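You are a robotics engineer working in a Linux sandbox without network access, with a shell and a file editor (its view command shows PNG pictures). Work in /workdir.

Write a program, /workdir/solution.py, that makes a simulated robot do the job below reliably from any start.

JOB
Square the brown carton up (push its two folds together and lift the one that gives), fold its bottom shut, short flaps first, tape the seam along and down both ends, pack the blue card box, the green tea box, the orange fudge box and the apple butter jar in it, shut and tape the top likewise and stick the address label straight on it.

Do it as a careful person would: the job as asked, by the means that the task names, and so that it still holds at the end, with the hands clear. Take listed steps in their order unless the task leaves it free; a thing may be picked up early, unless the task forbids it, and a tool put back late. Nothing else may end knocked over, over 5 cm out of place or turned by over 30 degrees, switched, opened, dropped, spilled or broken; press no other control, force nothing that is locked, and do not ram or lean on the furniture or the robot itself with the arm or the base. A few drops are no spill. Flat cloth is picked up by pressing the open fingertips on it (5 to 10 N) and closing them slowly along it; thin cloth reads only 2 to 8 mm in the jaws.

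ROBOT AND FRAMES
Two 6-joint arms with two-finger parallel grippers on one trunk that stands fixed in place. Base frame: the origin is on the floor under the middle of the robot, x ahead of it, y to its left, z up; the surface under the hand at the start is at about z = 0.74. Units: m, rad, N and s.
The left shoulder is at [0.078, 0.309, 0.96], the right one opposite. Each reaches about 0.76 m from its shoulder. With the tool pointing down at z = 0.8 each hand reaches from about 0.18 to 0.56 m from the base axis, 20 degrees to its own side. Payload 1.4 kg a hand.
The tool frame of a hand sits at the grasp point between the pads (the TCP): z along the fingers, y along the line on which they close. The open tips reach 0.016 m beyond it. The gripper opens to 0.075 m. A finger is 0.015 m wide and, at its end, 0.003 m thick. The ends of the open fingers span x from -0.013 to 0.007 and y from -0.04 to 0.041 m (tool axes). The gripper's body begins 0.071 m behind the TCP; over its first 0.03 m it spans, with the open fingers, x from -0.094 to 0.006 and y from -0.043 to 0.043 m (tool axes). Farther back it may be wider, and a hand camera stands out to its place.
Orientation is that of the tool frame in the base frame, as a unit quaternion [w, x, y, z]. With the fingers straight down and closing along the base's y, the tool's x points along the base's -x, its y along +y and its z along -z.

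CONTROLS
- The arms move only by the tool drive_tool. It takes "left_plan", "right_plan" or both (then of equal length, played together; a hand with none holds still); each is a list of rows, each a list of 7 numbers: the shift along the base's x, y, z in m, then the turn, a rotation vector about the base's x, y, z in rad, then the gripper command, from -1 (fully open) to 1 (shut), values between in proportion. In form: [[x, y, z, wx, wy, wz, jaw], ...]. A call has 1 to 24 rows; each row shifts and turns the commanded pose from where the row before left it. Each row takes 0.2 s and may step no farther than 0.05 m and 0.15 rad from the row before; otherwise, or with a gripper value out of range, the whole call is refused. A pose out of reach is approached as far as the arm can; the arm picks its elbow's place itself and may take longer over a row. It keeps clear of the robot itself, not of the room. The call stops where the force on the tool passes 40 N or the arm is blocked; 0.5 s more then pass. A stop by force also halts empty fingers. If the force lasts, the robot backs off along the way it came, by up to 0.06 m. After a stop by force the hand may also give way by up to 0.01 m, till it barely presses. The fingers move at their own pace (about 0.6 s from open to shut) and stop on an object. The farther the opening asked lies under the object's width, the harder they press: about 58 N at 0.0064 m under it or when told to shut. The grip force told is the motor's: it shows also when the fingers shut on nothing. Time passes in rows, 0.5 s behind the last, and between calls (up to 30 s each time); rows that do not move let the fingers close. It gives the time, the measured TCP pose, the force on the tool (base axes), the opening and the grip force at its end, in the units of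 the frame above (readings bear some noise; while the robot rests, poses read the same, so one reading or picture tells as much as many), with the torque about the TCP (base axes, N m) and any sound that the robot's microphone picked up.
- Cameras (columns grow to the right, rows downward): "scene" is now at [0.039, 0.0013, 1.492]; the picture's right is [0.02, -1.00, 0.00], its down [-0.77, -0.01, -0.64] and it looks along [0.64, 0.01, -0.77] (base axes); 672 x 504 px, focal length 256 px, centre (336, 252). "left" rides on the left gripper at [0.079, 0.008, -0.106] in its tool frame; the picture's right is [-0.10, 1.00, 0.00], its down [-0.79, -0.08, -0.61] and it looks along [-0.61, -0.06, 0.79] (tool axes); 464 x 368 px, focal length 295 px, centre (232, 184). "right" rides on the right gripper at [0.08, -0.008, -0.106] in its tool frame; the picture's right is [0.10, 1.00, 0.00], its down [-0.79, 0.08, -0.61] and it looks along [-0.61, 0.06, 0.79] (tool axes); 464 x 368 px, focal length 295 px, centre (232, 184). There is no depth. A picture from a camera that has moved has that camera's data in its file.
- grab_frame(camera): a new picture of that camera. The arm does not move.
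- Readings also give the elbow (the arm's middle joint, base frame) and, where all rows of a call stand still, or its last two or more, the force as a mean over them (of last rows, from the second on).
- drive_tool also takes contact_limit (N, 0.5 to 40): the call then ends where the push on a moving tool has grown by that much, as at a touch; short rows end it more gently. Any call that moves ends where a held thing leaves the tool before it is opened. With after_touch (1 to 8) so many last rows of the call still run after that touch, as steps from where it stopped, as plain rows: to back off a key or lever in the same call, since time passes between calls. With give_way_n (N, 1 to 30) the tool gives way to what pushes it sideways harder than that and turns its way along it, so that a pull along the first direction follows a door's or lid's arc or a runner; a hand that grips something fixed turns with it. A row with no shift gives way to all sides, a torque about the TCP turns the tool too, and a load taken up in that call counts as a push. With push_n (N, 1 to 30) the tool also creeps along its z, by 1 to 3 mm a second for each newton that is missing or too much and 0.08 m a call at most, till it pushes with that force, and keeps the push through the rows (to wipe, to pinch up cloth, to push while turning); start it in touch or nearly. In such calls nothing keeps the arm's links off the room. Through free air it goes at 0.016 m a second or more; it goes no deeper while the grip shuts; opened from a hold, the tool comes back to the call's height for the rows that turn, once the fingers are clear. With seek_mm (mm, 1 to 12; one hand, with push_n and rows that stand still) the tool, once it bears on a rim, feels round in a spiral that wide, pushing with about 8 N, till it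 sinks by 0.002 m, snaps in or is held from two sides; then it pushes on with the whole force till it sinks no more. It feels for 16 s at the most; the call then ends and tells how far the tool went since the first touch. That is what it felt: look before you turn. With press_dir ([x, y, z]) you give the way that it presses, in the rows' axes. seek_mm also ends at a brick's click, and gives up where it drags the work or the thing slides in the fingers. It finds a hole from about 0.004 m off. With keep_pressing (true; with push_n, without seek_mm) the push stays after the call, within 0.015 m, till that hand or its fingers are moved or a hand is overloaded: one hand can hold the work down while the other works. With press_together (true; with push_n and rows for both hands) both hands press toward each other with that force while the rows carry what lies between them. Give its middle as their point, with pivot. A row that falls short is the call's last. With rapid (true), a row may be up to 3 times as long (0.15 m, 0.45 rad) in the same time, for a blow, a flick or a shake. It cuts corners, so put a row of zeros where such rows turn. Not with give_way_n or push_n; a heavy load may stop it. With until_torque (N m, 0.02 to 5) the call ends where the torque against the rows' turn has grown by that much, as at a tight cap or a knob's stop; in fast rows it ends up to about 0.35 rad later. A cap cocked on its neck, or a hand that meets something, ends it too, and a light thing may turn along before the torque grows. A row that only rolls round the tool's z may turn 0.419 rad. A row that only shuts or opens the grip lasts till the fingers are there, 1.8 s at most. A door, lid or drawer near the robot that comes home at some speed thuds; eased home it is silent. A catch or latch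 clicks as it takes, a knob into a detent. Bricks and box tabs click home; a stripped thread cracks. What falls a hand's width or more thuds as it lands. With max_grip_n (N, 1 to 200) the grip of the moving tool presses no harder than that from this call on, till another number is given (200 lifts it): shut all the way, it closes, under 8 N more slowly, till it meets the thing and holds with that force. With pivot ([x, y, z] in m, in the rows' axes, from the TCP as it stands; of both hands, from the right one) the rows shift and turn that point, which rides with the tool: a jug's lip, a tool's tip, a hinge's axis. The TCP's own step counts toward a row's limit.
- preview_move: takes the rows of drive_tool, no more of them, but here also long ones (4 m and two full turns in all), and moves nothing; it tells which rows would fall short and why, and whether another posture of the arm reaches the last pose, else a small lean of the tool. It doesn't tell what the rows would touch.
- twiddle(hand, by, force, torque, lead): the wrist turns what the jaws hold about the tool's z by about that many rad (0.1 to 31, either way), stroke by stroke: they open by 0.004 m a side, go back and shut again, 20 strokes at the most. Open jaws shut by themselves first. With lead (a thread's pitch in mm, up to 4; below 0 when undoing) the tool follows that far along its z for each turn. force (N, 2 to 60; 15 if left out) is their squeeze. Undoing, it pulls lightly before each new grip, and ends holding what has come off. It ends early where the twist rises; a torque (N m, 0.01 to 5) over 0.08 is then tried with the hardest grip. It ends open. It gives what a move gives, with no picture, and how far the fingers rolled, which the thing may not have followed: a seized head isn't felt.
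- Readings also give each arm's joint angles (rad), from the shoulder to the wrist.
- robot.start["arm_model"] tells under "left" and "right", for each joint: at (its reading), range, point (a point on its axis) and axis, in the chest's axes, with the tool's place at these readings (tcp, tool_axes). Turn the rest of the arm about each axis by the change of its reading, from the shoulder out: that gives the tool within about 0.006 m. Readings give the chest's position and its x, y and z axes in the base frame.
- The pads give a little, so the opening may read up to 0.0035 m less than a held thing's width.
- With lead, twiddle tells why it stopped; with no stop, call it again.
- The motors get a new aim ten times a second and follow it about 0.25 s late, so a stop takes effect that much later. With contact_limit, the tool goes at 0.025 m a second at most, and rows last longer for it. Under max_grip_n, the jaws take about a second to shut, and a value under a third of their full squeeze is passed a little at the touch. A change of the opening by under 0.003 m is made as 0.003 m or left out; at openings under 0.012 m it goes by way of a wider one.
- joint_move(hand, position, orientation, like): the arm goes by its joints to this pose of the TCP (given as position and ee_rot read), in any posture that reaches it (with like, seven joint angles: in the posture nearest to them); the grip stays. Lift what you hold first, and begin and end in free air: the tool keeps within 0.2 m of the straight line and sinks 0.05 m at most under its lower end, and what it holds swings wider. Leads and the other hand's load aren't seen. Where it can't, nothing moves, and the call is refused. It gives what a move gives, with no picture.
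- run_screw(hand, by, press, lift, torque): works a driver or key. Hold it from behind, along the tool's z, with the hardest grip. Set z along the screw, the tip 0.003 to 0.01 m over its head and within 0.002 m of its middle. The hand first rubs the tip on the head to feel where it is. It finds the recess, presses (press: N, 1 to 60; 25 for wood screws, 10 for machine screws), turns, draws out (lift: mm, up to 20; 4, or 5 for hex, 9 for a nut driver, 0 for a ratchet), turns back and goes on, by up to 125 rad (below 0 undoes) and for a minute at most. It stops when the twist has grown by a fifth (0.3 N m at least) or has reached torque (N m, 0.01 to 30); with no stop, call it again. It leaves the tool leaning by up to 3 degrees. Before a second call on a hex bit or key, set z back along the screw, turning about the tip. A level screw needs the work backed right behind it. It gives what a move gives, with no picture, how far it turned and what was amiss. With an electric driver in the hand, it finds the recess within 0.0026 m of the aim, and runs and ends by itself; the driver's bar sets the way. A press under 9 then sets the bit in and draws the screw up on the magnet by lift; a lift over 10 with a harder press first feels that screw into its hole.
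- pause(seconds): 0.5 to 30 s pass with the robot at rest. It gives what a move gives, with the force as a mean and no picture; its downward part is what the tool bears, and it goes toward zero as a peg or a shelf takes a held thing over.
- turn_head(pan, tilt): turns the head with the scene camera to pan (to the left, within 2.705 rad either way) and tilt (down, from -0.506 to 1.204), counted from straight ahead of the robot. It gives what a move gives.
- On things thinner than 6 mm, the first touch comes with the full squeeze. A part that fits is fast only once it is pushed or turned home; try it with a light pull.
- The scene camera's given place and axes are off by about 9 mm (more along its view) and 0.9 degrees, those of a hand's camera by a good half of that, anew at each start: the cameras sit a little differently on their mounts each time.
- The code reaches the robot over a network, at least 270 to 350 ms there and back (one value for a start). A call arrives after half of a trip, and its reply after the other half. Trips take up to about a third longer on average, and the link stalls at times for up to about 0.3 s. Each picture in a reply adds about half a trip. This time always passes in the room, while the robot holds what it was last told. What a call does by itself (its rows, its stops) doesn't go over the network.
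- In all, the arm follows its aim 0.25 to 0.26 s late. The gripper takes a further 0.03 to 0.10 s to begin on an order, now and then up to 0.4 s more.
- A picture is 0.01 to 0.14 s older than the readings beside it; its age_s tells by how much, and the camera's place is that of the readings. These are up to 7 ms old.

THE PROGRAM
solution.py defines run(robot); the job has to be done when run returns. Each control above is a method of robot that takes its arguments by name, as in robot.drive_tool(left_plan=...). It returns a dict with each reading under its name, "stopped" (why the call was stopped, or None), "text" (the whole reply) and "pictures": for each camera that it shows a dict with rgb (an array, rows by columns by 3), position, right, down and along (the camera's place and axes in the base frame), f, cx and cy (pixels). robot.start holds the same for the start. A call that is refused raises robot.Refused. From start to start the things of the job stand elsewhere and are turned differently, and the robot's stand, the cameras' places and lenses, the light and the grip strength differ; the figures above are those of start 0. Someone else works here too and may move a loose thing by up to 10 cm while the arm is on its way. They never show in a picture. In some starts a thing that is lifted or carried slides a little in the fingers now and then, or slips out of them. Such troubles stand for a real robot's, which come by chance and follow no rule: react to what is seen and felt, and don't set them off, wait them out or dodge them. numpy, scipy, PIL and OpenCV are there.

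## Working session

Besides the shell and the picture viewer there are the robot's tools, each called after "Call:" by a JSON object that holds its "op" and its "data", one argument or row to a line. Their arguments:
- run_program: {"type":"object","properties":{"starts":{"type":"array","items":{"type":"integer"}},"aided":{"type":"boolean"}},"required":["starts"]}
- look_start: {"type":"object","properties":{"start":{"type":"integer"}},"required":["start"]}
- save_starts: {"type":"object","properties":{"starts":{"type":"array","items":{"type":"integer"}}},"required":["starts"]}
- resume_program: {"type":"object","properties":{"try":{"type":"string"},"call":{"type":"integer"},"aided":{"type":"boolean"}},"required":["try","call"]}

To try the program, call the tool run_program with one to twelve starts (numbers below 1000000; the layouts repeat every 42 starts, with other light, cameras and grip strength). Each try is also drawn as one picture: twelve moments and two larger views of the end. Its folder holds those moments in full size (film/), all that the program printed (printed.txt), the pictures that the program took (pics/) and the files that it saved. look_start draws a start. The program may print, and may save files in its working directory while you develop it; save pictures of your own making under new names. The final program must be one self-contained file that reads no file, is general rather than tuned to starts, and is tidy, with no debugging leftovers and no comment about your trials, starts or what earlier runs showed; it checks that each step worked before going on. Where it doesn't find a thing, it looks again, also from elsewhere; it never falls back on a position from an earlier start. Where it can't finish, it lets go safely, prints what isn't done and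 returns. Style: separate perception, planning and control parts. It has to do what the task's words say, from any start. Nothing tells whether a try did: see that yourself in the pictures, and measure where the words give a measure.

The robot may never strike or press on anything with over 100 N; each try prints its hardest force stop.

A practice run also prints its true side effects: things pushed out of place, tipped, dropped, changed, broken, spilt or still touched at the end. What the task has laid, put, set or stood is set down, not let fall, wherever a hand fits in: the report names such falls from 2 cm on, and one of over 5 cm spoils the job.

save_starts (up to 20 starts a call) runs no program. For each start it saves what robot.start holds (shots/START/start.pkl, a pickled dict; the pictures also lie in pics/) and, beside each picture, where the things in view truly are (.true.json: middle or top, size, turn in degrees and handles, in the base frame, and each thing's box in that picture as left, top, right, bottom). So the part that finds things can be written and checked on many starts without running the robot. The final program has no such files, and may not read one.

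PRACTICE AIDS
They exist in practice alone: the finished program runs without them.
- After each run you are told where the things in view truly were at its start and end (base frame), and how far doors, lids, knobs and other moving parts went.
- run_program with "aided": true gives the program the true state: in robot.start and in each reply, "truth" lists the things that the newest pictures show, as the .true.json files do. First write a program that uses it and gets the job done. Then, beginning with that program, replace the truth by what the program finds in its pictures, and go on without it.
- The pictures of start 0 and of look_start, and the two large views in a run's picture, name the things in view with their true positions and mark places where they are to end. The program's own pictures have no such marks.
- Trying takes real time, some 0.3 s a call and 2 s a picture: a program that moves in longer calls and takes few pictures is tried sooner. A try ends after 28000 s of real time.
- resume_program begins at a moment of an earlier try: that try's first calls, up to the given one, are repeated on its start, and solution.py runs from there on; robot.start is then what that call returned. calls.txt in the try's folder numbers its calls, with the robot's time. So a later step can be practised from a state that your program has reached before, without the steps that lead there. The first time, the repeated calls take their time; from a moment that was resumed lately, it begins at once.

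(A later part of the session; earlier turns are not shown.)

```bash
cd /workdir && grep -n "def plan_push" -A70 src/60_scripts.py && cat t_places.py
```

```text
53:def plan_push(thing, distance, room):
54-    """The fingertips push the leaflet or the feeder straight back by its front, low down."""
55-    if isinstance(thing, Leaflet):
56-        spot, gap = thing.frame.local(thing.frame.child(NIL, Ry(thing.LEAN)).at(0, 0, 0.06)), 0
57-    else:
58-        spot, gap = V(-thing.HALF, 0, 0.02), 0.04
59-    (x, y, _), lean = thing.frame.at(distance, 0, 0), choices((35, 50, 65))[0]
60-    target = replace(thing, x=x, y=y)
61-    points = spot + vectors(V(-0.035, -0.015, distance, distance - 0.035), 0, V(0.025, 0, 0, 0.025))
62-
63-    def pushing(arm):
64-        path = Path(arm, points, tilted(lean), gap).within(thing.frame)
65-        return choose(lean / 30, *[(room.touching(place.boxes()[0]).holding(*place.boxes()[1:]), part)
66-                                   for place, part in ((thing, path[:, :2]), (target, path[:, 2:]))])
67-    return by_either_hand(pushing) + sweep(room, target.points())
68-
69-
70-def plan_drag(flat, target, room):
71-    """Slide the flat carton under a fingertip of each hand or, less exactly, under both of the right one."""
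72-    frames = flat.toward(target, V(0, 0, 0, 0.25, 0.5, 0.75, 1, 1, 1))
73-    points = frames.place(flat.frame.local(flat.points())[:, None])
74-    space = room.space(points).min(0)
75-    if space.min() < min(space[0], space[-1], 0.01) - 0.002:
76-        raise Setback('there is no room to slide the carton')
77-    above = V(0.052, 0.008, 0, 0, 0, 0, 0, 0.008, 0.052)
78-    heights, pressing = 0.008 + above + (above > 0) * Carton.WIDE * sind(flat.shear - 2), above == 0
79-
80-    def dragging(arms):
81-        both = len(arms) - 1
82-        lean, over, roll, x, inward = choices((0, 15, 28), (0, 20 * both), V(-45, 0, 45) * both, (-0.07, -0.01, 0.05),
83-                                              (-0.02, 0.04))
84-        plan = Plan(moved=[points])
85-        for arm in arms:
86-            path = Path(arm, vectors(x, (0.15 * both - inward) * arm.side - 0.08, heights), tilted(lean, -arm.side * over, roll),
87-                        0 if both else OPEN, downward((7 if both else 13) * pressing)).within(frames)
88-            plan += choose((lean / 25) ** 2 + (over / 25) ** 2 + (roll / 100) ** 2 + 3 * abs(x) + 5 * abs(inward),
89-                           (room.beside(*plan), path))
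90-        return plan
91-    return cheapest([(0, ARMS), (4, [RIGHT])], dragging, 1)[1]
92-
93-
94-NUDGE = 0.008                           # how far the left fingertip pushes the carton as it finds the ledge
95-
96-
97-def plan_squaring(flat, room, most=137):
98-    """The left fingertip pins the ledge of the lower flap; the right one pushes the far fold up."""
99-    lead = -Carton.WALL / 2 - Carton.FLAP
100-    lean, left, y, eased = choices((30, 26), (-20, -30, -40, -48), (-0.02, 0.005, 0.025), (0, 8))
101-
102-    def pin(ahead, heights, pushes=NIL, upright=0):
103-        """Once it pins the ledge, the hand leans back out of the way of the flaps."""
104-        turn = Rx(left) @ tilted(lean - eased * upright, 0, -90)
105-        return room, Path(LEFT, vectors(lead + np.array(ahead), y, heights), turn, 0, pushes).within(flat.frame)
106-    plan = choose((30 - lean) / 2.5 + eased / 10 + ((left + 20) / 40) ** 2 + 15 * (y + 0.02),
107-                  pin(-0.015, V(0.06, 0.006, 0), downward([0, 0, 12]), 1),
108-                  pin([-0.015, NUDGE + 0.004], 0.006, upright=V(1, 0)),
109-                  pin([NUDGE + 0.004], 0.003, downward(12)),
110-                  pin([0.012, -0.005, -0.008, -0.02], V(0.007, 0.03, 0.12, 0.19), upright=V(0, 1, 1, 1)))
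111-
112-    lean, roll = choices((0, -8, 8, 16), (0, -25, 25))
113-    shared = room.beside(plan.paths[2])
114-
115-    def fold(shear, clear=0.0, force=0.0):
116-        over = ramp(shear, 100, 130)
117-        y = -0.11 - 0.16 * cosd(shear) - 0.0035 * sind(shear) + over * 0.015 * cosd(shear) - 0.002 * (1 - over)
118-        z = 0.0035 + 0.16 * sind(shear) - 0.0035 * cosd(shear) - over * 0.015 * sind(shear) - 0.012 * (1 - over)
119-        points = vectors(lead + 0.02 + 0.06 * over, y - clear, np.maximum(z, 0) + np.maximum(clear - 0.015, 0) * 3)
120-        return shared, Path(RIGHT, points, tilted(lean, 22, roll), 0, vectors(0, force, 0)).within(flat.frame)
121-    start = flat.shear if flat.shear > 12 else 0.0
122-    arc = np.r_[start + V(2, 5, 8, 12, 16), np.arange(start + 22, most, 8), most]
123-    plan += choose((lean / 10) ** 2 + (roll / 25) ** 2,
from core import *
import pickle,time,sys
LAY=pickle.load(open('layouts.pkl','rb'))
def scene(n):
    tb,lf,fd,gun,ct,*G=LAY[n]; ct=Carton(*ct); tb=Table(*tb)
    lf=Leaflet(*lf) if lf else Leaflet(tb.x+.42,tb.y-.02,0)
    gun=Gun(*gun) if gun else Gun(max(tb.x+.36,ct.x+.14),ct.y-.43,0)
    return Scene(tb,lf,None,Feeder(*fd),gun,ct,{g.name:replace(g,x=x,y=y,yaw=w) for g,(x,y,w) in zip(GOODS,G)})
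import core,collections
_cheapest=core.cheapest
def cheapest(options,planner,compare=10):
    C=collections.Counter()
    def p(o):
        try: return planner(o)
        except Setback as e: C[str(e)[:60]]+=1; raise
    try: return _cheapest(options,p,compare)
    except Setback:
        if len(options)>2: raise Setback(str(dict(C)))
        raise
core.cheapest=cheapest
f=lambda t:'%2.0f %3.0f %3.0f'%(t.x*100,t.y*100,t.yaw)
if __name__=='__main__':
  for n in map(int,sys.argv[1:]) if sys.argv[1:] else range(42):
    import os; E=eval(os.environ.get('E','[0]*6')); C=Calibration(); u=np.r_[np.radians(E)/C.ZEROS,0,0,0]
    for a in ARMS: a.errors=C.errors(a,np.r_[[0]*6,u,u])
    S=scene(n); t=time.time(); out='%2d '%n
    try:
        d=min(.64-S.leaflet.x,.036)
        if d>=.01:
            try: pp=plan_push(S.leaflet,d,S.room(S.leaflet)); S.leaflet=replace(S.leaflet,x=S.leaflet.x+d); out+='P'+pp.paths[0].arm.name[0]
            except Setback as e: out+='[%s]'%e
        out+=' L%3.0f,%3.0f '%(S.leaflet.x*1000,(S.table.x+.65-S.leaflet.x)*1000)
        if n==6: d=float(os.environ.get('D',.04)); pp=plan_push(S.feeder,d,S.room(S.feeder)); S.feeder=replace(S.feeder,x=S.feeder.x+d); out+='F'+pp.paths[0].arm.name[0]+'%.0f '%pp.cost
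        P=choose_places(S); z=plan_squaring(P.flat,S.room(S.carton,S.gun,*S.goods.values())); out+='c%.0f '%z.cost; out+=' | '.join(f(c) for c in(P.flat,P.upturned,P.upright))+(' stay' if P.flat is S.carton else '     ')
        home=S.gun; c0=S.carton
        try: S.gun=plan_gun_clearing(S,P); out+=' g1' if S.gun is not home else ''
        except Setback: S.carton=P.flat; S.gun=plan_gun_clearing(S,P); out+=' cg1'
        if S.carton is c0 and P.flat is not c0: plan_drag(c0,P.flat,S.room(c0,*S.goods.values()))
        S.carton=P.flat; out+=' q%.0f'%plan_squaring(P.flat,S.room(P.flat,*S.goods.values())).cost
        S.carton=P.upturned
        try: g=plan_gun_parking(S,P.sealing,P.upturned); out+=' g2' if g is not S.gun else ''; S.gun=g; out+=' '+f(g)
        except Setback: out+=' PULL'
        S.carton=c0; out+=' clear '
        for g in sorted(S.goods.values(),key=lambda g:-g.y):
            if in_the_way(g,P.needed) or not is_feasible(plan_fetching,g,S,P.upright): out+='' if in_the_way(g,P.needed) else '*'; S.goods[g.name],pl=plan_clearing(g,S,P.needed,P.upright); out+=g.name[0]+pl.paths[0].arm.name[0].upper()
        S.carton=P.upright; out+=' pack '
        for name in STOWAGE:
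            g=S.goods[name]
            try: plan_packing(g,S.carton,S.room(g,S.carton)); out+=name[0]
            except Setback:
                try: plan_passing(g,S)
                except Setback:
                    for o in list(S.goods.values()):
                        if o is not g and in_the_way(o,stage(S.table)): S.goods[o.name],_=plan_clearing(o,S,stage(S.table),P.upright); out+='(%s)'%o.name[0]
                    plan_passing(g,S)
                out+=name[0].upper()
            del S.goods[name]
    except Setback as e:
        import traceback; out+=' !! %s %s'%(e,[fr.name for fr in traceback.extract_tb(e.__traceback__)][1:3])
    print(out,'%.0fs'%(time.time()-t),flush=True)
```

```bash
cd /workdir && cat src/50_planning.py && grep -n "class Feeder" -A40 src/30_things.py && cat why.py | head -50
```

```text
# ======================================================================================
# Planning: paths, reach and clearance
# ======================================================================================

@dataclass
class Path:
    """Course of one spot of a hand, with the tool's axes, the opening and the push at each key.

    Arrays with one more leading axis hold variants of the same course.
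    """
    arm: Arm
    points: np.ndarray
    turns: np.ndarray
    gaps: np.ndarray = 0.0
    pushes: np.ndarray = (0, 0, 0)
    spot: np.ndarray = tuple(TIP)
    held: np.ndarray = None             # points, in the tool frame, of what the hand holds

    def __post_init__(self):
        self.spot = np.asarray(self.spot, float)
        shape = np.broadcast_shapes((1,), np.shape(self.points)[:-1], np.shape(self.turns)[:-2],
                                    np.shape(self.gaps), np.shape(self.pushes)[:-1])
        for name, tail in (('points', (3,)), ('turns', (3, 3)), ('gaps', ()), ('pushes', (3,))):
            setattr(self, name, np.broadcast_to(np.asarray(getattr(self, name), float), shape + tail))

    def __len__(self):
        return len(self.points)

    def __getitem__(self, keys):
        return replace(self, points=self.points[keys], turns=self.turns[keys],
                       gaps=self.gaps[keys], pushes=self.pushes[keys])

    def __add__(self, later):
        """This course and then a later one, both told by the later one's spot."""
        first = replace(self, points=self.tcp() + self.turns @ later.spot)
        return replace(later, **{name: np.concatenate([getattr(first, name), getattr(later, name)])
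                                 for name in ('points', 'turns', 'gaps', 'pushes')})

    def tcp(self):
        return self.points - self.turns @ self.spot

    def shifted(self, shift, **changes):
        return replace(self, points=self.points + shift, **changes)

    def within(self, frame):
        """The course, told in a frame or in one frame for each key, in the base frame."""
        return replace(self, points=frame.place(self.points), turns=frame.axes @ self.turns,
                       pushes=turned(frame.axes, self.pushes))

    def joints(self):
        return self.arm.solve(self.tcp(), self.turns)

    def aims(self):
        """Joint angles to command so that the soft joints give the pushes, and their margin."""
        joints, margin = self.joints()
        if self.pushes.any():
            joints = joints + turned(self.arm.jacobian(joints, self.spot), self.pushes) / Arm.STIFFNESS
            margin = np.minimum(margin, np.minimum(joints - Arm.LOW, Arm.HIGH - joints).min(-1))
        return joints, margin

    def steps(self, step):
        """How many rows each leg between two keys needs."""
        return np.ceil(np.max([length(np.diff(self.points, axis=0)) / step,
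                               length(turn_between(self.turns[:-1], self.turns[1:])) / min(0.13, 8 * step),
                               length(np.diff(self.pushes, axis=0)) / 2.5,
                               np.ones(len(self) - 1)], 0) - 1e-6).astype(int)

    def divided(self, counts):
        """The course after its first key, with each leg cut into so many equal parts."""
        leg = np.repeat(np.arange(len(counts)), counts)
        part = np.concatenate([np.arange(1, n + 1) / n for n in counts])[:, None]
        swing = turn_between(self.turns[leg], self.turns[leg + 1]) * part

        def between(values):
            return values[leg] + (values[leg + 1] - values[leg]) * part
        return replace(self, points=between(self.points), turns=turn_of(swing) @ self.turns[leg],
                       gaps=between(self.gaps[:, None])[:, 0], pushes=between(self.pushes))

    def swept(self):
        """Balls (x, y, z, radius) that the arm fills along the course."""
        centres, radii = self.arm.balls(self.joints()[0], self.gaps.max(), self.held)
        return np.c_[centres.reshape(-1, 3), np.tile(radii, len(self))]


@dataclass
class Room:
    """What an arm has to keep clear of. Finger ends and held things may meet the touched boxes."""
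    boxes: list
    touched: list
    balls: list = ()                    # of the other arm: a radius and a tree of centres for each size

    MARGIN, SELF_MARGIN = 0.03, 0.016   # what is liked, and what the robot keeps between its arms

    def holding(self, *boxes):
        return replace(self, boxes=[*self.boxes, *boxes])

    def touching(self, *boxes):
        return replace(self, touched=[*self.touched, *boxes])

    def solid(self):
        return replace(self.holding(*self.touched), touched=[])

    def beside(self, *paths):
        """The room with the other arm on the given paths."""
        balls = np.vstack([np.empty((0, 4))] + [path.swept() for path in paths])
        sizes = np.ceil(balls[:, 3] / 0.0045) * 0.0045
        return replace(self, balls=[(balls[sizes == size, 3].max(), cKDTree(balls[sizes == size, :3]))
                                    for size in np.unique(sizes)])

    def space(self, points):
        """How far points stay from what may not be touched."""
        return np.min([box.distance(points) for box in (PLATFORM, *self.boxes)], 0)

    def clearance(self, arm, joints, gap=0.0, held=None, aims=None):
        centres, radii = arm.balls(joints, gap, held)
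        shy = np.ones(len(radii), bool)
        shy[:FINGER_BALLS] = shy[len(HAND):-len(Arm.RADII)] = False
        least = arm.leeway(joints if aims is None else aims, gap, held)
        for boxes, some in ((self.boxes, slice(None)), (self.touched, shy)):
            for box in boxes:
                least = np.minimum(least, (box.distance(centres[..., some, :]) - radii[some]).min(-1))
        for radius, tree in self.balls:
            apart = tree.query(centres, distance_upper_bound=radius + 0.09)[0]
            least = np.minimum(least, (apart - radii).min(-1) - radius - self.SELF_MARGIN - arm.caution)
        return least

    def route(self, arm, start, goal, gap, held):
        """Postures, ending with the goal, between which the arm can go straight in joint space."""
        weights = V(0.4, 0.4, 0.3, 0.22, 0.18, 0.12)
        ends = np.array([start, goal])
        at_ends = self.clearance(arm, ends, gap, held) - 0.002

        def apart(first, second):
            return length((first - second) * weights)

        def free(first, second, widening):
            first, second = np.broadcast_arrays(np.atleast_2d(first), np.atleast_2d(second))
            parts = np.linspace(0, 1, int(apart(first, second).max() / 0.02) + 3)[:, None]
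            postures = first[:, None] + (second - first)[:, None] * parts
            wanted = np.minimum(self.MARGIN, (at_ends + widening * apart(postures[..., None, :], ends)).min(-1))
            return (self.clearance(arm, postures, gap, held) >= wanted).all(-1)

        if free(start, goal, 0.15)[0]:
            return [goal]
        random = np.random.default_rng(0)
        for widening, spread in itertools.product((0.15, 0.06, 0.01), (0.25, 0.45, 0.7, 0.35)):
            vias = start + (goal - start) * random.uniform(-0.2, 1.2, (160, 1)).clip(0, 1)
            vias = vias + spread * (random.normal(size=(160, 6)) - V(0, 0.6, 0.3, 0, 0, 0))
            vias = vias.clip(Arm.LOW + (0.1, 0.5, 0.5, 0.1, 0.4, 0.1), Arm.HIGH - (0.1, 0.1, 0.3, 0.1, 0.4, 0.1))
            vias = vias[(arm.solve(*arm.chain(vias)[:2])[1] > 0.05)
                        & (self.clearance(arm, vias, gap, held) > self.MARGIN)][:60]
            if not len(vias):
                continue
            first, last = vias[free(start, vias, widening)], vias[free(goal, vias, widening)]
            ways = apart(start, first)[:, None] + apart(first[:, None], last) + apart(last, goal)
            i, j = np.unravel_index(np.argsort(ways, None)[:60], ways.shape)
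            for k in np.flatnonzero(free(first[i], last[j], widening))[:1] if len(i) else ():
                return [first[i[k]], last[j[k]], goal]
        raise Setback(f'the {arm.name} arm finds no free way')


@dataclass
class Plan:
    """The paths of a step, what they cost, and the points through which its things are moved."""
    paths: list = field(default_factory=list)
    cost: float = 0.0
    moved: list = field(default_factory=list)

    def __iter__(self):
        return iter(self.paths)

    def __add__(self, other):
        return Plan(self.paths + other.paths, self.cost + other.cost, self.moved + other.moved)

    def swept(self):
        """Balls (x, y, z, radius) that arms and things fill in this step."""
        return np.vstack([path.swept() for path in self.paths]
                         + [np.c_[points.reshape(-1, 3), np.zeros(points.size // 3)] for points in self.moved])


def choices(*values):
    """Every combination of the values given, as columns that broadcast against a path's keys."""
    return np.array(list(itertools.product(*values)), float).T[..., None]


def tightness(clearance):
    return np.where(clearance > 0, 6 * np.maximum(1 - clearance / Room.MARGIN, 0) ** 2, np.inf)


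def choose(costs, *phases):
    """The variant that is best in reach, clearance and its own cost over phases of room and path."""
    arm = phases[0][1].arm
    margin = np.min([path.aims()[1].min(-1) for _, path in phases], 0)
    costs = np.ravel(costs) + 4 * np.maximum(1 - margin / 0.25, 0) ** 2
    order = [i for i in np.argsort(costs) if margin[i] > 0.02]
    choice, lowest = None, np.inf
    for some in (order[i:i + 12] for i in range(0, len(order), 12)):
        if costs[some[0]] >= lowest - 0.1:
            break
        clear = np.min([room.clearance(arm, path[some].joints()[0], path.gaps.max(), path.held, path[some].aims()[0]).min(-1)
                        for room, path in phases], 0)
        total = costs[some] + tightness(clear)
        if total.min() < lowest:
            choice, lowest = some[total.argmin()], total.min()
    if choice is None:
        raise Setback(f'the {arm.name} hand has no {"room" if order else "reach"} for the move')
    return Plan([path[choice] for _, path in phases], lowest)


def sweep(room, points):
    """The plan of moving a thing through the given points."""
    cost = float(tightness(room.space(points).min() - Carton.CARD))      # flat card may lie between the points
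    if cost == np.inf:
        raise Setback('there is no room to move the thing')
    return Plan([], cost, [points])


def cheapest(options, planner, compare=10):
    """The best option and its plan among the first few, by their own costs, that can be planned."""
    plans, trouble = [], Setback('there is no place for the move')
    for cost, option in sorted(options, key=lambda pair: pair[0]):
        try:
            plans.append((option, planner(option) + Plan(cost=cost)))
        except Setback as setback:
            trouble = setback
        if len(plans) == compare:
            break
    if not plans:
        raise trouble
    return min(plans, key=lambda pair: pair[1].cost)


def is_feasible(planner, *arguments):
    try:
        planner(*arguments)
    except Setback:
        return False
    return True


def by_either_hand(planner):
    return cheapest([(0, arm) for arm in ARMS], planner)[1]


80:class Feeder(Thing):
81-    """The label lies on top and juts out toward the frame's -x."""
82-    name = 'label feeder'
83-    HALF, HEIGHT, LABEL_AT = 0.0565, 0.075, -0.026
84-
85-    def boxes(self):
86-        return [self.frame.box((-self.HALF, -self.HALF, 0), (self.HALF, self.HALF, self.HEIGHT)), self.label()]
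87-
88-    def label(self):
89-        return Box(self.frame.at(self.LABEL_AT, 0, self.HEIGHT), self.frame.axes, LABEL / 2)
90-
91-    def hulls(self):
92-        return [self.boxes()[0].corners()]
93-
94-    def holes(self):
95-        return [self.label().corners()]
96-
97-
98-@dataclass(frozen=True)
99-class Label(Thing):
100-    """The label on the shut carton, with its long side along the frame's y."""
101-
102-    def boxes(self):
103-        return [Box(self.frame.at(0, 0, Carton.WALL + Carton.CARD), self.frame.axes, LABEL[[1, 0, 2]] / 2)]
104-
105-
106-@dataclass(frozen=True)
107-class Good(Thing):
108-    """A box that is to be packed; it is taken across its width."""
109-    name: str
110-    size: tuple
111-    tint: tuple                         # log of red over green and of green over blue
112-    tolerance: tuple                    # spread in hue and least share of the tint's strength
113-
114-    SPINS, LEAST_DEPTH = (0, 180), 0    # from which sides, and how far down at least, it can be taken
115-
116-    @property
117-    def width(self):
118-        return self.size[1]
119-
120-    def boxes(self):
import core
from core import *
_choose=core.choose
def explain(costs,*phases):
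    arm=phases[0][1].arm
    M=np.array([p.aims()[1].min(-1) for _,p in phases]); m=M.min(0)
    ok=np.flatnonzero(m>.02)
    if not len(ok):
        i=m.argmax(); k=M[:,i].argmin(); q,mm=phases[k][1][i].aims(); j=mm.argmin()
        print(arm.name,'no reach: best variant',i,'phase',k,'key',j,'margin %.2f'%m[i],q[j].round(2)); return _choose(costs,*phases)
    C=np.array([r.clearance(arm,p[ok].joints()[0],p.gaps.max(),p.held).min(-1) for r,p in phases]); c=C.min(0)
    tot=np.ravel(costs)[ok]+4*np.maximum(1-m[ok]/.25,0)**2+np.where(c>0,tightness(c),100-c*100)
    n=tot.argmin(); i=ok[n]; k=C[:,n].argmin(); r,p=phases[k]; p=p[i]; q=p.joints()[0]; j=r.clearance(arm,q,p.gaps.max(),p.held).argmin()
    ce,ra=arm.balls(q[j],p.gaps.max(),p.held); best=(9,)
    for name,B,skip in(('fix',[PLATFORM,TRUNK],0),('box',r.boxes,0),('touch',r.touched,1)):
        for b,box in enumerate(B):
            d=box.distance(ce)-ra
            if skip: d[:FINGER_BALLS]=9; d[len(HAND):-14]=9
            best=min(best,(round(d.min(),3),name,b,int(d.argmin())))
    for rad,tree in r.balls:
        d=tree.query(ce)[0]-ra-rad-.008; best=min(best,(round(d.min(),3),'arm',0,int(d.argmin())))
    b=best[3]; ball=HAND[b,:3] if b<len(HAND) else 'held' if b<len(ra)-14 else 'link%d'%(b-len(ra)+14)
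    print(arm.name,'variant',LAST[:,i,0],'of',len(ok),'own %.1f margin %.2f (ph %d)'%(np.ravel(costs)[i],m[i],M[:,i].argmin()),'phase',k,'key',j,float(best[0]),best[1:3],ball)
    return _choose(costs,*phases)
_choices=core.choices
def ch(*v):
    global LAST; LAST=_choices(*v); return LAST
def on(): core.choose=explain; core.choices=ch
def off(): core.choose=_choose; core.choices=_choices
if __name__=='__main__':
    import sys,t_map; on()
    for a in sys.argv[1:]:
        n,c=a.split(':'); print('--',a)
        try: print('cost %.1f'%t_map.F[n](Carton(*eval(c))).cost)
        except Setback as e: print(e)
```

```bash
cd /workdir && python - <<'E'
import pickle
L=pickle.load(open('layouts.pkl','rb'))
print(L[6])
for i,l in enumerate(L): print(i,[round(x,3) for x in l[2]],end=' | ')
E
ls shots/6/pics
```

```text
[(np.float64(0.1913385597208228), np.float64(-0.3007079180725608), np.float64(-0.3151104908951153)), (np.float64(0.6019595982869391), np.float64(-0.25248774505839017), np.float64(-10.324241069827767)), (np.float64(0.49200000000000005), np.float64(0.014), 0.0), (np.float64(0.5711587366139781), np.float64(-0.6470389157150765), np.float64(9.163614404559747)), (np.float64(0.4205620630933707), np.float64(-0.2672627895432029), -8.0), (0.307, -0.066, 102.0), (0.253, 0.177, 96.0), (0.351, 0.217, 136.0), (0.337, 0.037, -178.0)]
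000_left.json
000_left.png
000_left.true.json
000_right.json
000_right.png
000_right.true.json
000_scene.json
000_scene.png
000_scene.true.jsonTraceback (most recent call last):
  File "<stdin>", line 4, in <module>
TypeError: 'int' object is not subscriptable
```

View /workdir/shots/6/pics/000_scene.png

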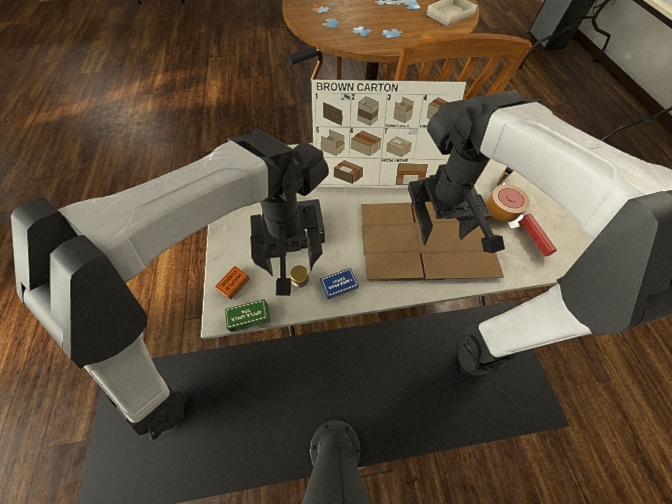

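```bash
cd /workdir && cat > t_tmp.py <<'E'
from t_places import *
import why; why.on()
S=scene(6)
try: print(plan_push(S.feeder,.04,S.room(S.feeder)).cost)
except Setback as e: print(e)
print([ (b.centre.round(3) if hasattr(b,'centre') else b) for b in S.room(S.feeder).boxes])
E
OMP_NUM_THREADS=1 python t_tmp.py; grep -n "def push" -A22 src/80_job.py; grep -n "def find_places" -A22 src/80_job.py;  grep -n "def make_room" -A42 src/80_job.py
```

```text
left variant [35.] of 3 own 1.2 margin 1.10 (ph 0) phase 1 key 0 -0.007 ('box', 22) [-0.  0. -0.]
right variant [35.] of 3 own 1.2 margin 0.96 (ph 1) phase 1 key 0 -0.007 ('box', 22) [-0. -0. -0.]
the right hand has no room for the move
[Box(origin=array([ 0.7, -0.3,  0.9]), axes=array([[ 0.9,  0.2,  0.5],
       [-0.2,  1. , -0.1],
       [-0.5,  0. ,  0.9]]), half=array([0. , 0.2, 0.1])), Box(origin=array([ 0.3, -0.7,  0.8]), axes=array([[ 1. , -0.2,  0. ],
       [ 0.2,  1. ,  0. ],
       [ 0. ,  0. ,  1. ]]), half=array([0.1, 0. , 0. ])), Box(origin=array([ 0.5, -0.6,  0.8]), axes=array([[ 1. , -0.2,  0. ],
       [ 0.2,  1. ,  0. ],
       [ 0. ,  0. ,  1. ]]), half=array([0.1, 0. , 0. ])), Box(origin=array([ 0.5, -0.6,  0.8]), axes=array([[ 1. , -0.2,  0. ],
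       [ 0.2,  1. ,  0. ],
       [ 0. ,  0. ,  1. ]]), half=array([0.1, 0. , 0. ])), Box(origin=array([ 0.5, -0.6,  0.8]), axes=array([[ 0.4, -0.9,  0. ],
       [ 0.9,  0.4,  0. ],
       [ 0. ,  0. ,  1. ]]), half=array([0.1, 0. , 0. ])), Box(origin=array([ 0.5, -0.6,  0.8]), axes=array([[-0.6, -0.8,  0. ],
       [ 0.8, -0.6,  0. ],
       [ 0. ,  0. ,  1. ]]), half=array([0.1, 0. , 0. ])), Box(origin=array([ 0.4, -0.3,  0.7]), axes=array([[-0.1, -1. , -0. ],
       [-1. ,  0.1,  0. ],
       [ 0. ,  0. , -1. ]]), half=array([0.1, 0.1, 0. ])), Box(origin=array([ 0.4, -0.5,  0.7]), axes=array([[-0.1, -1. , -0. ],
       [-1. ,  0.1, -0. ],
       [ 0. ,  0. , -1. ]]), half=array([0.1, 0.1, 0. ])), Box(origin=array([ 0.4, -0.4,  0.7]), axes=array([[ 0.1, -1. ,  0. ],
       [ 1. ,  0.1, -0. ],
       [ 0. ,  0. ,  1. ]]), half=array([0.1, 0.1, 0. ])), Box(origin=array([ 0.4, -0.2,  0.7]), axes=array([[ 0.1, -1. ,  0. ],
       [ 1. ,  0.1,  0. ],
       [-0. ,  0. ,  1. ]]), half=array([0.1, 0.1, 0. ])), Box(origin=array([ 0.3, -0.3,  0.7]), axes=array([[-0.1, -1. , -0. ],
       [-1. ,  0.1,  0. ],
       [ 0. ,  0. , -1. ]]), half=array([0.1, 0. , 0. ])), Box(origin=array([ 0.3, -0.4,  0.7]), axes=array([[-0.1, -1. , -0. ],
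       [-1. ,  0.1, -0. ],
       [ 0. ,  0. , -1. ]]), half=array([0.1, 0. , 0. ])), Box(origin=array([ 0.3, -0.4,  0.7]), axes=array([[ 0.1, -1. ,  0. ],
       [ 1. ,  0.1, -0. ],
       [ 0. ,  0. ,  1. ]]), half=array([0.1, 0. , 0. ])), Box(origin=array([ 0.3, -0.2,  0.7]), axes=array([[ 0.1, -1. ,  0. ],
       [ 1. ,  0.1,  0. ],
       [-0. ,  0. ,  1. ]]), half=array([0.1, 0. , 0. ])), Box(origin=array([ 0.5, -0.3,  0.7]), axes=array([[-0.1,  1. ,  0. ],
       [-1. , -0.1,  0. ],
       [ 0. ,  0. ,  1. ]]), half=array([0.1, 0. , 0. ])), Box(origin=array([ 0.5, -0.5,  0.7]), axes=array([[-0.1,  1. ,  0. ],
       [-1. , -0.1,  0. ],
       [ 0. ,  0. ,  1. ]]), half=array([0.1, 0. , 0. ])), Box(origin=array([ 0.5, -0.4,  0.7]), axes=array([[ 0.1,  1. ,  0. ],
       [ 1. , -0.1,  0. ],
       [ 0. ,  0. , -1. ]]), half=array([0.1, 0. , 0. ])), Box(origin=array([ 0.5, -0.2,  0.7]), axes=array([[ 0.1,  1. , -0. ],
       [ 1. , -0.1, -0. ],
       [-0. ,  0. , -1. ]]), half=array([0.1, 0. , 0. ])), Box(origin=array([ 0.3, -0.1,  0.8]), axes=array([[-0.2, -1. ,  0. ],
       [ 1. , -0.2,  0. ],
       [ 0. ,  0. ,  1. ]]), half=array([0., 0., 0.])), Box(origin=array([0.3, 0.2, 0.8]), axes=array([[-0.1, -1. ,  0. ],
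       [ 1. , -0.1,  0. ],
       [ 0. ,  0. ,  1. ]]), half=array([0.1, 0. , 0. ])), Box(origin=array([0.4, 0.2, 0.8]), axes=array([[-0.7, -0.7,  0. ],
       [ 0.7, -0.7,  0. ],
       [ 0. ,  0. ,  1. ]]), half=array([0., 0., 0.])), Box(origin=array([0.3, 0. , 0.8]), axes=array([[-1.,  0.,  0.],
       [-0., -1.,  0.],
       [ 0.,  0.,  1.]]), half=array([0., 0., 0.]))]
208:    def push(self, thing, distance):
209-        """Push a thing back by a little, if that is worth it and can be done."""
210-        driver, room = self.driver, self.room(thing)
211-        if distance < 0.01 or not is_feasible(plan_push, thing, distance, room):
212-            return
213-        meet, push = plan_push(thing, distance, room)
214-        self.go(meet)
215-        driver.follow(meet)
216-        driver.settle(meet.arm)
217-        driver.follow(push[:1], step=0.005, every=3, steer=[meet.arm], guard=0.03)
218-        driver.relax(meet.arm)
219-        driver.follow(push[1:])
220-        self.park()
221-
222-    def find_places(self):
223-        """Choose where to work. The leaflet, and at a pinch the feeder, are pushed back to make room."""
224-        scene, first = self.scene, self.first_scene
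225-        self.park()
226-        scene.leaflet, scene.brown_print = self.eye.leaflet(scene.table)
227-        self.push(scene.leaflet, min(self.ROOMY, first.leaflet.x + self.MOST_PUSH) - scene.leaflet.x)
228-        scene.leaflet, scene.brown_print = self.eye.leaflet(scene.table)
229-        with suppress(Setback):
230-            return choose_places(scene)
222:    def find_places(self):
223-        """Choose where to work. The leaflet, and at a pinch the feeder, are pushed back to make room."""
224-        scene, first = self.scene, self.first_scene
225-        self.park()
226-        scene.leaflet, scene.brown_print = self.eye.leaflet(scene.table)
227-        self.push(scene.leaflet, min(self.ROOMY, first.leaflet.x + self.MOST_PUSH) - scene.leaflet.x)
228-        scene.leaflet, scene.brown_print = self.eye.leaflet(scene.table)
229-        with suppress(Setback):
230-            return choose_places(scene)
231-        scene.feeder = self.eye.thing(scene.feeder)
232-        self.push(scene.feeder, self.MOST_PUSH + 0.004 - scene.feeder.apart(first.feeder))
233-        scene.feeder = self.eye.thing(scene.feeder)
234-        return choose_places(scene)
235-
236-    def make_room(self):
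237-        scene = self.scene
238-        self.places = self.places or self.find_places()
239-        self.clear(self.places.needed)
240-        self.look()
241-        scene.gun = self.eye.thing(scene.gun, self.eye.latest)
242-        try:
243-            target = plan_gun_clearing(scene, self.places)
244-        except Setback:                         # the carton may lie in the gun's way
236:    def make_room(self):
237-        scene = self.scene
238-        self.places = self.places or self.find_places()
239-        self.clear(self.places.needed)
240-        self.look()
241-        scene.gun = self.eye.thing(scene.gun, self.eye.latest)
242-        try:
243-            target = plan_gun_clearing(scene, self.places)
244-        except Setback:                         # the carton may lie in the gun's way
245-            self.place_flat(scene.carton)
246-            target = plan_gun_clearing(scene, self.places)
247-        if target is not scene.gun:
248-            self.slide_gun(target)
249-
250-    def ready_gun(self):
251-        """Bring the gun to where it can be taken up, and draw it nearer first if its handle is too far off."""
252-        driver, scene = self.driver, self.scene
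253-        for _ in range(3):
254-            self.park()
255-            gun = scene.gun = self.eye.thing(scene.gun)
256-            with suppress(Setback):
257-                target = plan_gun_parking(scene, self.places.sealing, self.places.upturned)
258-                break
259-            behind, pull = plan_gun_pull(gun, self.room(gun))
260-            self.go(behind)
261-            self.eye.confirm(gun)
262-            driver.follow(behind, step=0.012, every=4, steer=[RIGHT], guard=0.02)
263-            driver.follow(pull, step=0.008)
264-        else:
265-            raise Setback('the tape gun is out of reach')
266-        if target is not gun:
267-            self.slide_gun(target)
268-
269-    # ---- Erecting ----
270-
271-    def drag(self, flat, paths):
272-        """Slide the flat carton under the fingertips."""
273-        driver, arms = self.driver, [path.arm for path in paths]
274-        self.go(*paths)
275-        self.eye.confirm(flat)
276-        driver.follow(*[path[:2] for path in paths], step=0.015, every=3, steer=arms)
277-        driver.follow(*[path[2:-2] for path in paths], step=0.008, every=3, press=arms)
278-        driver.follow(*[path[[-3] * 3] for path in paths], every=1, press=arms)
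```

```bash
cd /workdir && grep -n "^def tilted" -A10 src/*.py; grep -n "^HAND\|^LABEL\|^TIP\|^FINGER" -A6 src/*.py | head -60; cat > t_tmp.py <<'E'
from t_places import *
S=scene(6); th=S.feeder; room=S.room(th); distance=.04
x,y,_=th.frame.at(distance,0,0); target=replace(th,x=x,y=y)
for z in (.012,.02):
 for gap in (0,.04):
  for roll in (0,90,-90,45,-45):
    out='z %.3f gap %.2f roll %3d '%(z,gap,roll)
    for lean in (25,35,42,50,65):
      pts=V(-th.HALF,0,z)+vectors(V(-0.035, -0.015, distance, distance - 0.035), 0, V(0.025, 0, 0, 0.025))
      for arm in ARMS:
        path=Path(arm,pts,tilted(lean,0,roll),gap).within(th.frame)
        m=path.aims()[1].min()
        c=min((room.touching(p.boxes()[0]).holding(*p.boxes()[1:])).clearance(arm,q.joints()[0],gap).min() for p,q in((th,path[:2]),(target,path[2:])))
        out+=' %s%d:%s'%(arm.name[0],lean,'%3.0f'%(c*1000) if m>.02 else '  -')
    print(out)
E
OMP_NUM_THREADS=1 python t_tmp.py
```

```text
src/60_scripts.py:37:def tilted(lean, left=0.0, roll=0.0):
src/60_scripts.py-38-    """Tool axes: straight down, rolled, then tilted to point to the left and away from the robot."""
src/60_scripts.py-39-    return Ry(-lean) @ Rx(left) @ Rz(roll) @ DOWN
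src/60_scripts.py-40-
src/60_scripts.py-41-
src/60_scripts.py-42-def downward(force):
src/60_scripts.py-43-    return vectors(0, 0, -np.asarray(force))
src/60_scripts.py-44-
src/60_scripts.py-45-
src/60_scripts.py-46-def plan_peek(point, room):
src/60_scripts.py-47-    """The right hand's camera looks steeply down at a point, past the fingers."""
src/20_robot.py:6:TIP = V(0, 0, 0.016)                    # fingertips in the tool frame
src/20_robot.py-7-OPEN = 0.075
src/20_robot.py-8-PLATFORM = BASE.box((-0.3, -0.45, 0.6), (0.16, 0.45, 0.893))
src/20_robot.py-9-TRUNK = BASE.box((-0.1, -0.06, 0.8), (0.055, 0.06, 1.6))
src/20_robot.py-10-
src/20_robot.py-11-# Balls round one half of a hand: x, y, z, radius and the share of the opening added to y.
src/20_robot.py-12-HALF_HAND = np.array(
--
src/20_robot.py:18:HAND = np.vstack([np.stack([HALF_HAND, HALF_HAND * (1, -1, 1, 1, -1)], 1).reshape(-1, 5),
src/20_robot.py-19-                  [(-.044, 0, -.115, .032, 0), (-.044, 0, -.15, .032, 0), (.08, 0, -.11, .018, 0),
src/20_robot.py-20-                   (.045, 0, -.115, .009, 0), (.015, 0, -.115, .009, 0)]])
src/20_robot.py-21-# The ends of the shut fingers: back and front edge, half the thickness and z of some sections.
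src/20_robot.py-22-SECTIONS = [np.array([(x, y, z) for x in (back, front) for y in (-half, half)])
src/20_robot.py-23-            for back, front, half, z in ((-.005, .005, .002, .016), (-.011, .006, .004, .006),
src/20_robot.py-24-                                         (-.028, .006, .011, -.019), (-.058, .006, .02, -.045))]
--
src/20_robot.py:26:FINGER_BALLS = 8                        # the first balls of HAND cover the ends of the fingers
src/20_robot.py-27-CAMERA_BALL = len(HAND) - 3
src/20_robot.py-28-
src/20_robot.py-29-
src/20_robot.py-30-class Arm:
src/20_robot.py-31-    """Kinematics and bulk of one arm; every method also takes stacks of poses.
src/20_robot.py-32-
--
src/30_things.py:76:LABEL = V(0.114, 0.076, 0)
src/30_things.py-77-
src/30_things.py-78-
src/30_things.py-79-@dataclass(frozen=True)
src/30_things.py-80-class Feeder(Thing):
src/30_things.py-81-    """The label lies on top and juts out toward the frame's -x."""
src/30_things.py-82-    name = 'label feeder'
z 0.012 gap 0.00 roll   0  l25: -5 r25: -5 l35: -7 r35: -7 l42:-14 r42:-14 l50:-19 r50:-19 l65:-25 r65:-25
z 0.012 gap 0.00 roll  90  l25:  - r25:-10 l35:  - r35: -5 l42:  - r42:  0 l50:  - r50:-10 l65:  - r65:-24
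z 0.012 gap 0.00 roll -90  l25:-10 r25:  - l35: -5 r35:  - l42:  1 r42:  - l50: -7 r50:  - l65:-10 r65:  -
z 0.012 gap 0.00 roll  45  l25:-11 r25:-11 l35:-10 r35:-10 l42:-10 r42:-10 l50: -5 r50: -5 l65:-24 r65:-24
z 0.012 gap 0.00 roll -45  l25:-11 r25:-11 l35:-10 r35:-10 l42:-10 r42:-10 l50: -8 r50: -9 l65:-18 r65:-19
z 0.012 gap 0.04 roll   0  l25: -5 r25: -5 l35: -7 r35: -7 l42:-14 r42:-14 l50:-19 r50:-19 l65:-25 r65:-25
z 0.012 gap 0.04 roll  90  l25:  - r25:-10 l35:  - r35:-12 l42:  - r42:-16 l50:  - r50:-22 l65:  - r65:-24
z 0.012 gap 0.04 roll -90  l25:-10 r25:  - l35:-11 r35:  - l42:-11 r42:  - l50: -8 r50:  - l65:-12 r65:  -
z 0.012 gap 0.04 roll  45  l25:-12 r25:-12 l35:-10 r35:-10 l42: -8 r42: -8 l50:-14 r50:-14 l65:-30 r65:-30
z 0.012 gap 0.04 roll -45  l25:-12 r25:-12 l35:-10 r35:-10 l42: -8 r42: -8 l50: -8 r50: -9 l65:-18 r65:-19
z 0.020 gap 0.00 roll   0  l25:-12 r25:-12 l35: -7 r35: -7 l42: -6 r42: -6 l50:-19 r50:-19 l65:-19 r65:-19
z 0.020 gap 0.00 roll  90  l25:  - r25:-11 l35:  - r35:-10 l42:  - r42: -4 l50:  - r50: -3 l65:  - r65:-19
z 0.020 gap 0.00 roll -90  l25:-11 r25:  - l35:-10 r35:  - l42: -4 r42:  - l50: -2 r50:  - l65:-10 r65:  -
z 0.020 gap 0.00 roll  45  l25:-10 r25:-10 l35:-10 r35:-10 l42: -6 r42: -6 l50: -4 r50: -4 l65:-16 r65:-16
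z 0.020 gap 0.00 roll -45  l25:-10 r25:-10 l35:-10 r35:-10 l42: -6 r42: -6 l50: -5 r50: -5 l65:-10 r65:-11
z 0.020 gap 0.04 roll   0  l25:-12 r25:-12 l35: -7 r35: -7 l42: -6 r42: -6 l50:-19 r50:-19 l65:-19 r65:-19
z 0.020 gap 0.04 roll  90  l25:  - r25: -4 l35:  - r35: -9 l42:  - r42:-14 l50:  - r50:-19 l65:  - r65:-24
z 0.020 gap 0.04 roll -90  l25: -4 r25:  - l35: -6 r35:  - l42: -7 r42:  - l50: -8 r50:  - l65:-10 r65:  -
z 0.020 gap 0.04 roll  45  l25: -9 r25: -9 l35: -6 r35: -6 l42: -8 r42: -8 l50: -9 r50: -9 l65:-25 r65:-25
z 0.020 gap 0.04 roll -45  l25: -9 r25: -9 l35: -6 r35: -6 l42: -8 r42: -8 l50: -9 r50: -9 l65:-10 r65:-11
```

```bash
cd /workdir && cat t_l6.py; (OMP_NUM_THREADS=1 timeout 500 python t_l6.py "[(.031,.031),(.038,.022)]" &  OMP_NUM_THREADS=1 timeout 500 python t_l6.py "[(.022,.038),(0,.044)]"; wait)
```

```text
from t_places import *
import t_places
L=list(t_places.LAY[6]); print(L[:5]); print(sorted([tuple(np.round(l[2],3)) for l in (LAY.values() if isinstance(LAY,dict) else LAY)],key=lambda f:f[0]+f[1])[:8])
for dx,dy in eval(sys.argv[1]):
    S=scene(6); S.leaflet=replace(S.leaflet,x=.638); S.feeder=replace(S.feeder,x=S.feeder.x+dx,y=S.feeder.y+dy); t=time.time()
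    try: P=choose_places(S); print(dx,dy,' | '.join(f(c) for c in(P.flat,P.upturned,P.upright)),'%.0fs'%(time.time()-t),flush=True)
    except Setback as e:
        import traceback; print(dx,dy,e,[(fr.name,fr.lineno) for fr in traceback.extract_tb(e.__traceback__)][1:3],flush=True)
[(np.float64(0.1913385597208228), np.float64(-0.3007079180725608), np.float64(-0.3151104908951153)), (np.float64(0.6019595982869391), np.float64(-0.25248774505839017), np.float64(-10.324241069827767)), (np.float64(0.49200000000000005), np.float64(0.014), 0.0), (np.float64(0.5711587366139781), np.float64(-0.6470389157150765), np.float64(9.163614404559747)), (np.float64(0.4205620630933707), np.float64(-0.2672627895432029), -8.0)]
[(np.float64(0.492), np.float64(0.014), np.float64(0.0)), (np.float64(0.667), np.float64(-0.066), np.float64(0.0)), (np.float64(0.606), np.float64(0.003), np.float64(10.0)), (np.float64(0.545), np.float64(0.075), np.float64(32.0)), (np.float64(0.556), np.float64(0.069), np.float64(23.0)), (np.float64(0.641), np.float64(-0.01), np.float64(0.0)), (np.float64(0.511), np.float64(0.129), np.float64(-10.0)), (np.float64(0.636), np.float64(0.017), np.float64(-8.0))]
0.022 0.038 42 -27  -8 | 44 -15  34 | 44 -15  34 21s
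[(np.float64(0.1913385597208228), np.float64(-0.3007079180725608), np.float64(-0.3151104908951153)), (np.float64(0.6019595982869391), np.float64(-0.25248774505839017), np.float64(-10.324241069827767)), (np.float64(0.49200000000000005), np.float64(0.014), 0.0), (np.float64(0.5711587366139781), np.float64(-0.6470389157150765), np.float64(9.163614404559747)), (np.float64(0.4205620630933707), np.float64(-0.2672627895432029), -8.0)]
[(np.float64(0.492), np.float64(0.014), np.float64(0.0)), (np.float64(0.667), np.float64(-0.066), np.float64(0.0)), (np.float64(0.606), np.float64(0.003), np.float64(10.0)), (np.float64(0.545), np.float64(0.075), np.float64(32.0)), (np.float64(0.556), np.float64(0.069), np.float64(23.0)), (np.float64(0.641), np.float64(-0.01), np.float64(0.0)), (np.float64(0.511), np.float64(0.129), np.float64(-10.0)), (np.float64(0.636), np.float64(0.017), np.float64(-8.0))]
0.031 0.031 {'there is no room to move the thing': 415, 'the right hand has no room for the move': 149, 'the left hand has no room for the move': 10, "the place is too near the table's edge": 48, 'the right hand has no reach for the move': 2} [('choose_places', 1876), ('plan_turning', 1834)]
0 0.044 42 -27  -8 | 44 -15  34 | 47 -17  38 22s
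0.038 0.022 42 -27  -8 | 42 -13  34 | 45 -15  34 35s
```

```bash
cd /workdir && cat > t_tmp.py <<'E'
from ed import *
between('60','def plan_push(thing, distance, room):','def plan_drag(','''def plan_push(thing, distance, room):
    """The shut fingertips push low down: the leaflet back by its front, the feeder to the left by its side."""
    if isinstance(thing, Leaflet):
        spot, way = thing.frame.local(thing.frame.child(NIL, Ry(thing.LEAN)).at(0, 0, 0.06)), V(1, 0, 0)
    else:
        spot, way = V(0, -thing.HALF, 0.02), V(0, 1, 0)
    (x, y, _), lean = thing.frame.at(*way * distance), choices((35, 50, 65))[0]
    target = replace(thing, x=x, y=y)
    points = spot + np.outer(V(-0.035, -0.015, distance, distance - 0.035), way) + vectors(0, 0, V(0.025, 0, 0, 0.025))

    def pushing(arm):
        path = Path(arm, points, tilted(lean * way[0], lean * way[1])).within(thing.frame)
        return choose(lean / 30, *[(room.touching(place.boxes()[0]).holding(*place.boxes()[1:]), part)
                                   for place, part in ((thing, path[:, :2]), (target, path[:, 2:]))])
    return by_either_hand(pushing) + sweep(room, target.points())


''')
E
cat ed.py; PYTHONPATH=/workdir python t_tmp.py; sed -n 50,74p src/60_scripts.py; sed -i 's/S.feeder=replace(S.feeder,x=S.feeder.x+d)/S.feeder=replace(S.feeder,y=S.feeder.y+d)/' t_places.py; python build.py; (D=.036 OMP_NUM_THREADS=1 timeout 500 python t_places.py 6 & D=.04 OMP_NUM_THREADS=1 timeout 500 python t_places.py 6; wait)
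```

```text
def sub(f,a,b,n=1):
    f='/workdir/'+f if '/' in f or f.endswith('.py') else __import__('glob').glob('/workdir/src/%s_*.py'%f)[0]
    s=open(f).read(); assert s.count(a)>=1,(f,a); assert n!=1 or s.count(a)==1,('many',f,a); open(f,'w').write(s.replace(a,b))
def between(f,a,b,new):
    """replace from the start of a up to (not including) b"""
    f='/workdir/'+f if '/' in f or f.endswith('.py') else __import__('glob').glob('/workdir/src/%s_*.py'%f)[0]
    s=open(f).read(); assert s.count(a)==1,(f,a,s.count(a)); i=s.index(a); j=s.index(b,i+1) if b else len(s); open(f,'w').write(s[:i]+new+s[j:])
    return choose(12 * (1 + (turns @ sight)[..., 2]), (room, Path(RIGHT, point, turns, OPEN, spot=camera + 0.34 * sight)))


def plan_push(thing, distance, room):
    """The shut fingertips push low down: the leaflet back by its front, the feeder to the left by its side."""
    if isinstance(thing, Leaflet):
        spot, way = thing.frame.local(thing.frame.child(NIL, Ry(thing.LEAN)).at(0, 0, 0.06)), V(1, 0, 0)
    else:
        spot, way = V(0, -thing.HALF, 0.02), V(0, 1, 0)
    (x, y, _), lean = thing.frame.at(*way * distance), choices((35, 50, 65))[0]
    target = replace(thing, x=x, y=y)
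    points = spot + np.outer(V(-0.035, -0.015, distance, distance - 0.035), way) + vectors(0, 0, V(0.025, 0, 0, 0.025))

    def pushing(arm):
        path = Path(arm, points, tilted(lean * way[0], lean * way[1])).within(thing.frame)
        return choose(lean / 30, *[(room.touching(place.boxes()[0]).holding(*place.boxes()[1:]), part)
                                   for place, part in ((thing, path[:, :2]), (target, path[:, 2:]))])
    return by_either_hand(pushing) + sweep(room, target.points())


def plan_drag(flat, target, room):
    """Slide the flat carton under a fingertip of each hand or, less exactly, under both of the right one."""
    frames = flat.toward(target, V(0, 0, 0, 0.25, 0.5, 0.75, 1, 1, 1))
    points = frames.place(flat.frame.local(flat.points())[:, None])
    space = room.space(points).min(0)
 6 Pr L638,203 Fr2  !! {'there is no room to move the thing': 1408, 'the left hand has no room for the move': 86, 'the right hand has no room for the move': 47, "the place is too near the table's edge": 28} ['choose_places', 'cheapest'] 44s
 6 Pr L638,203 Fr2  !! {'there is no room to move the thing': 1416, 'the left hand has no room for the move': 83, 'the right hand has no room for the move': 42, "the place is too near the table's edge": 28} ['choose_places', 'cheapest'] 44s
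```

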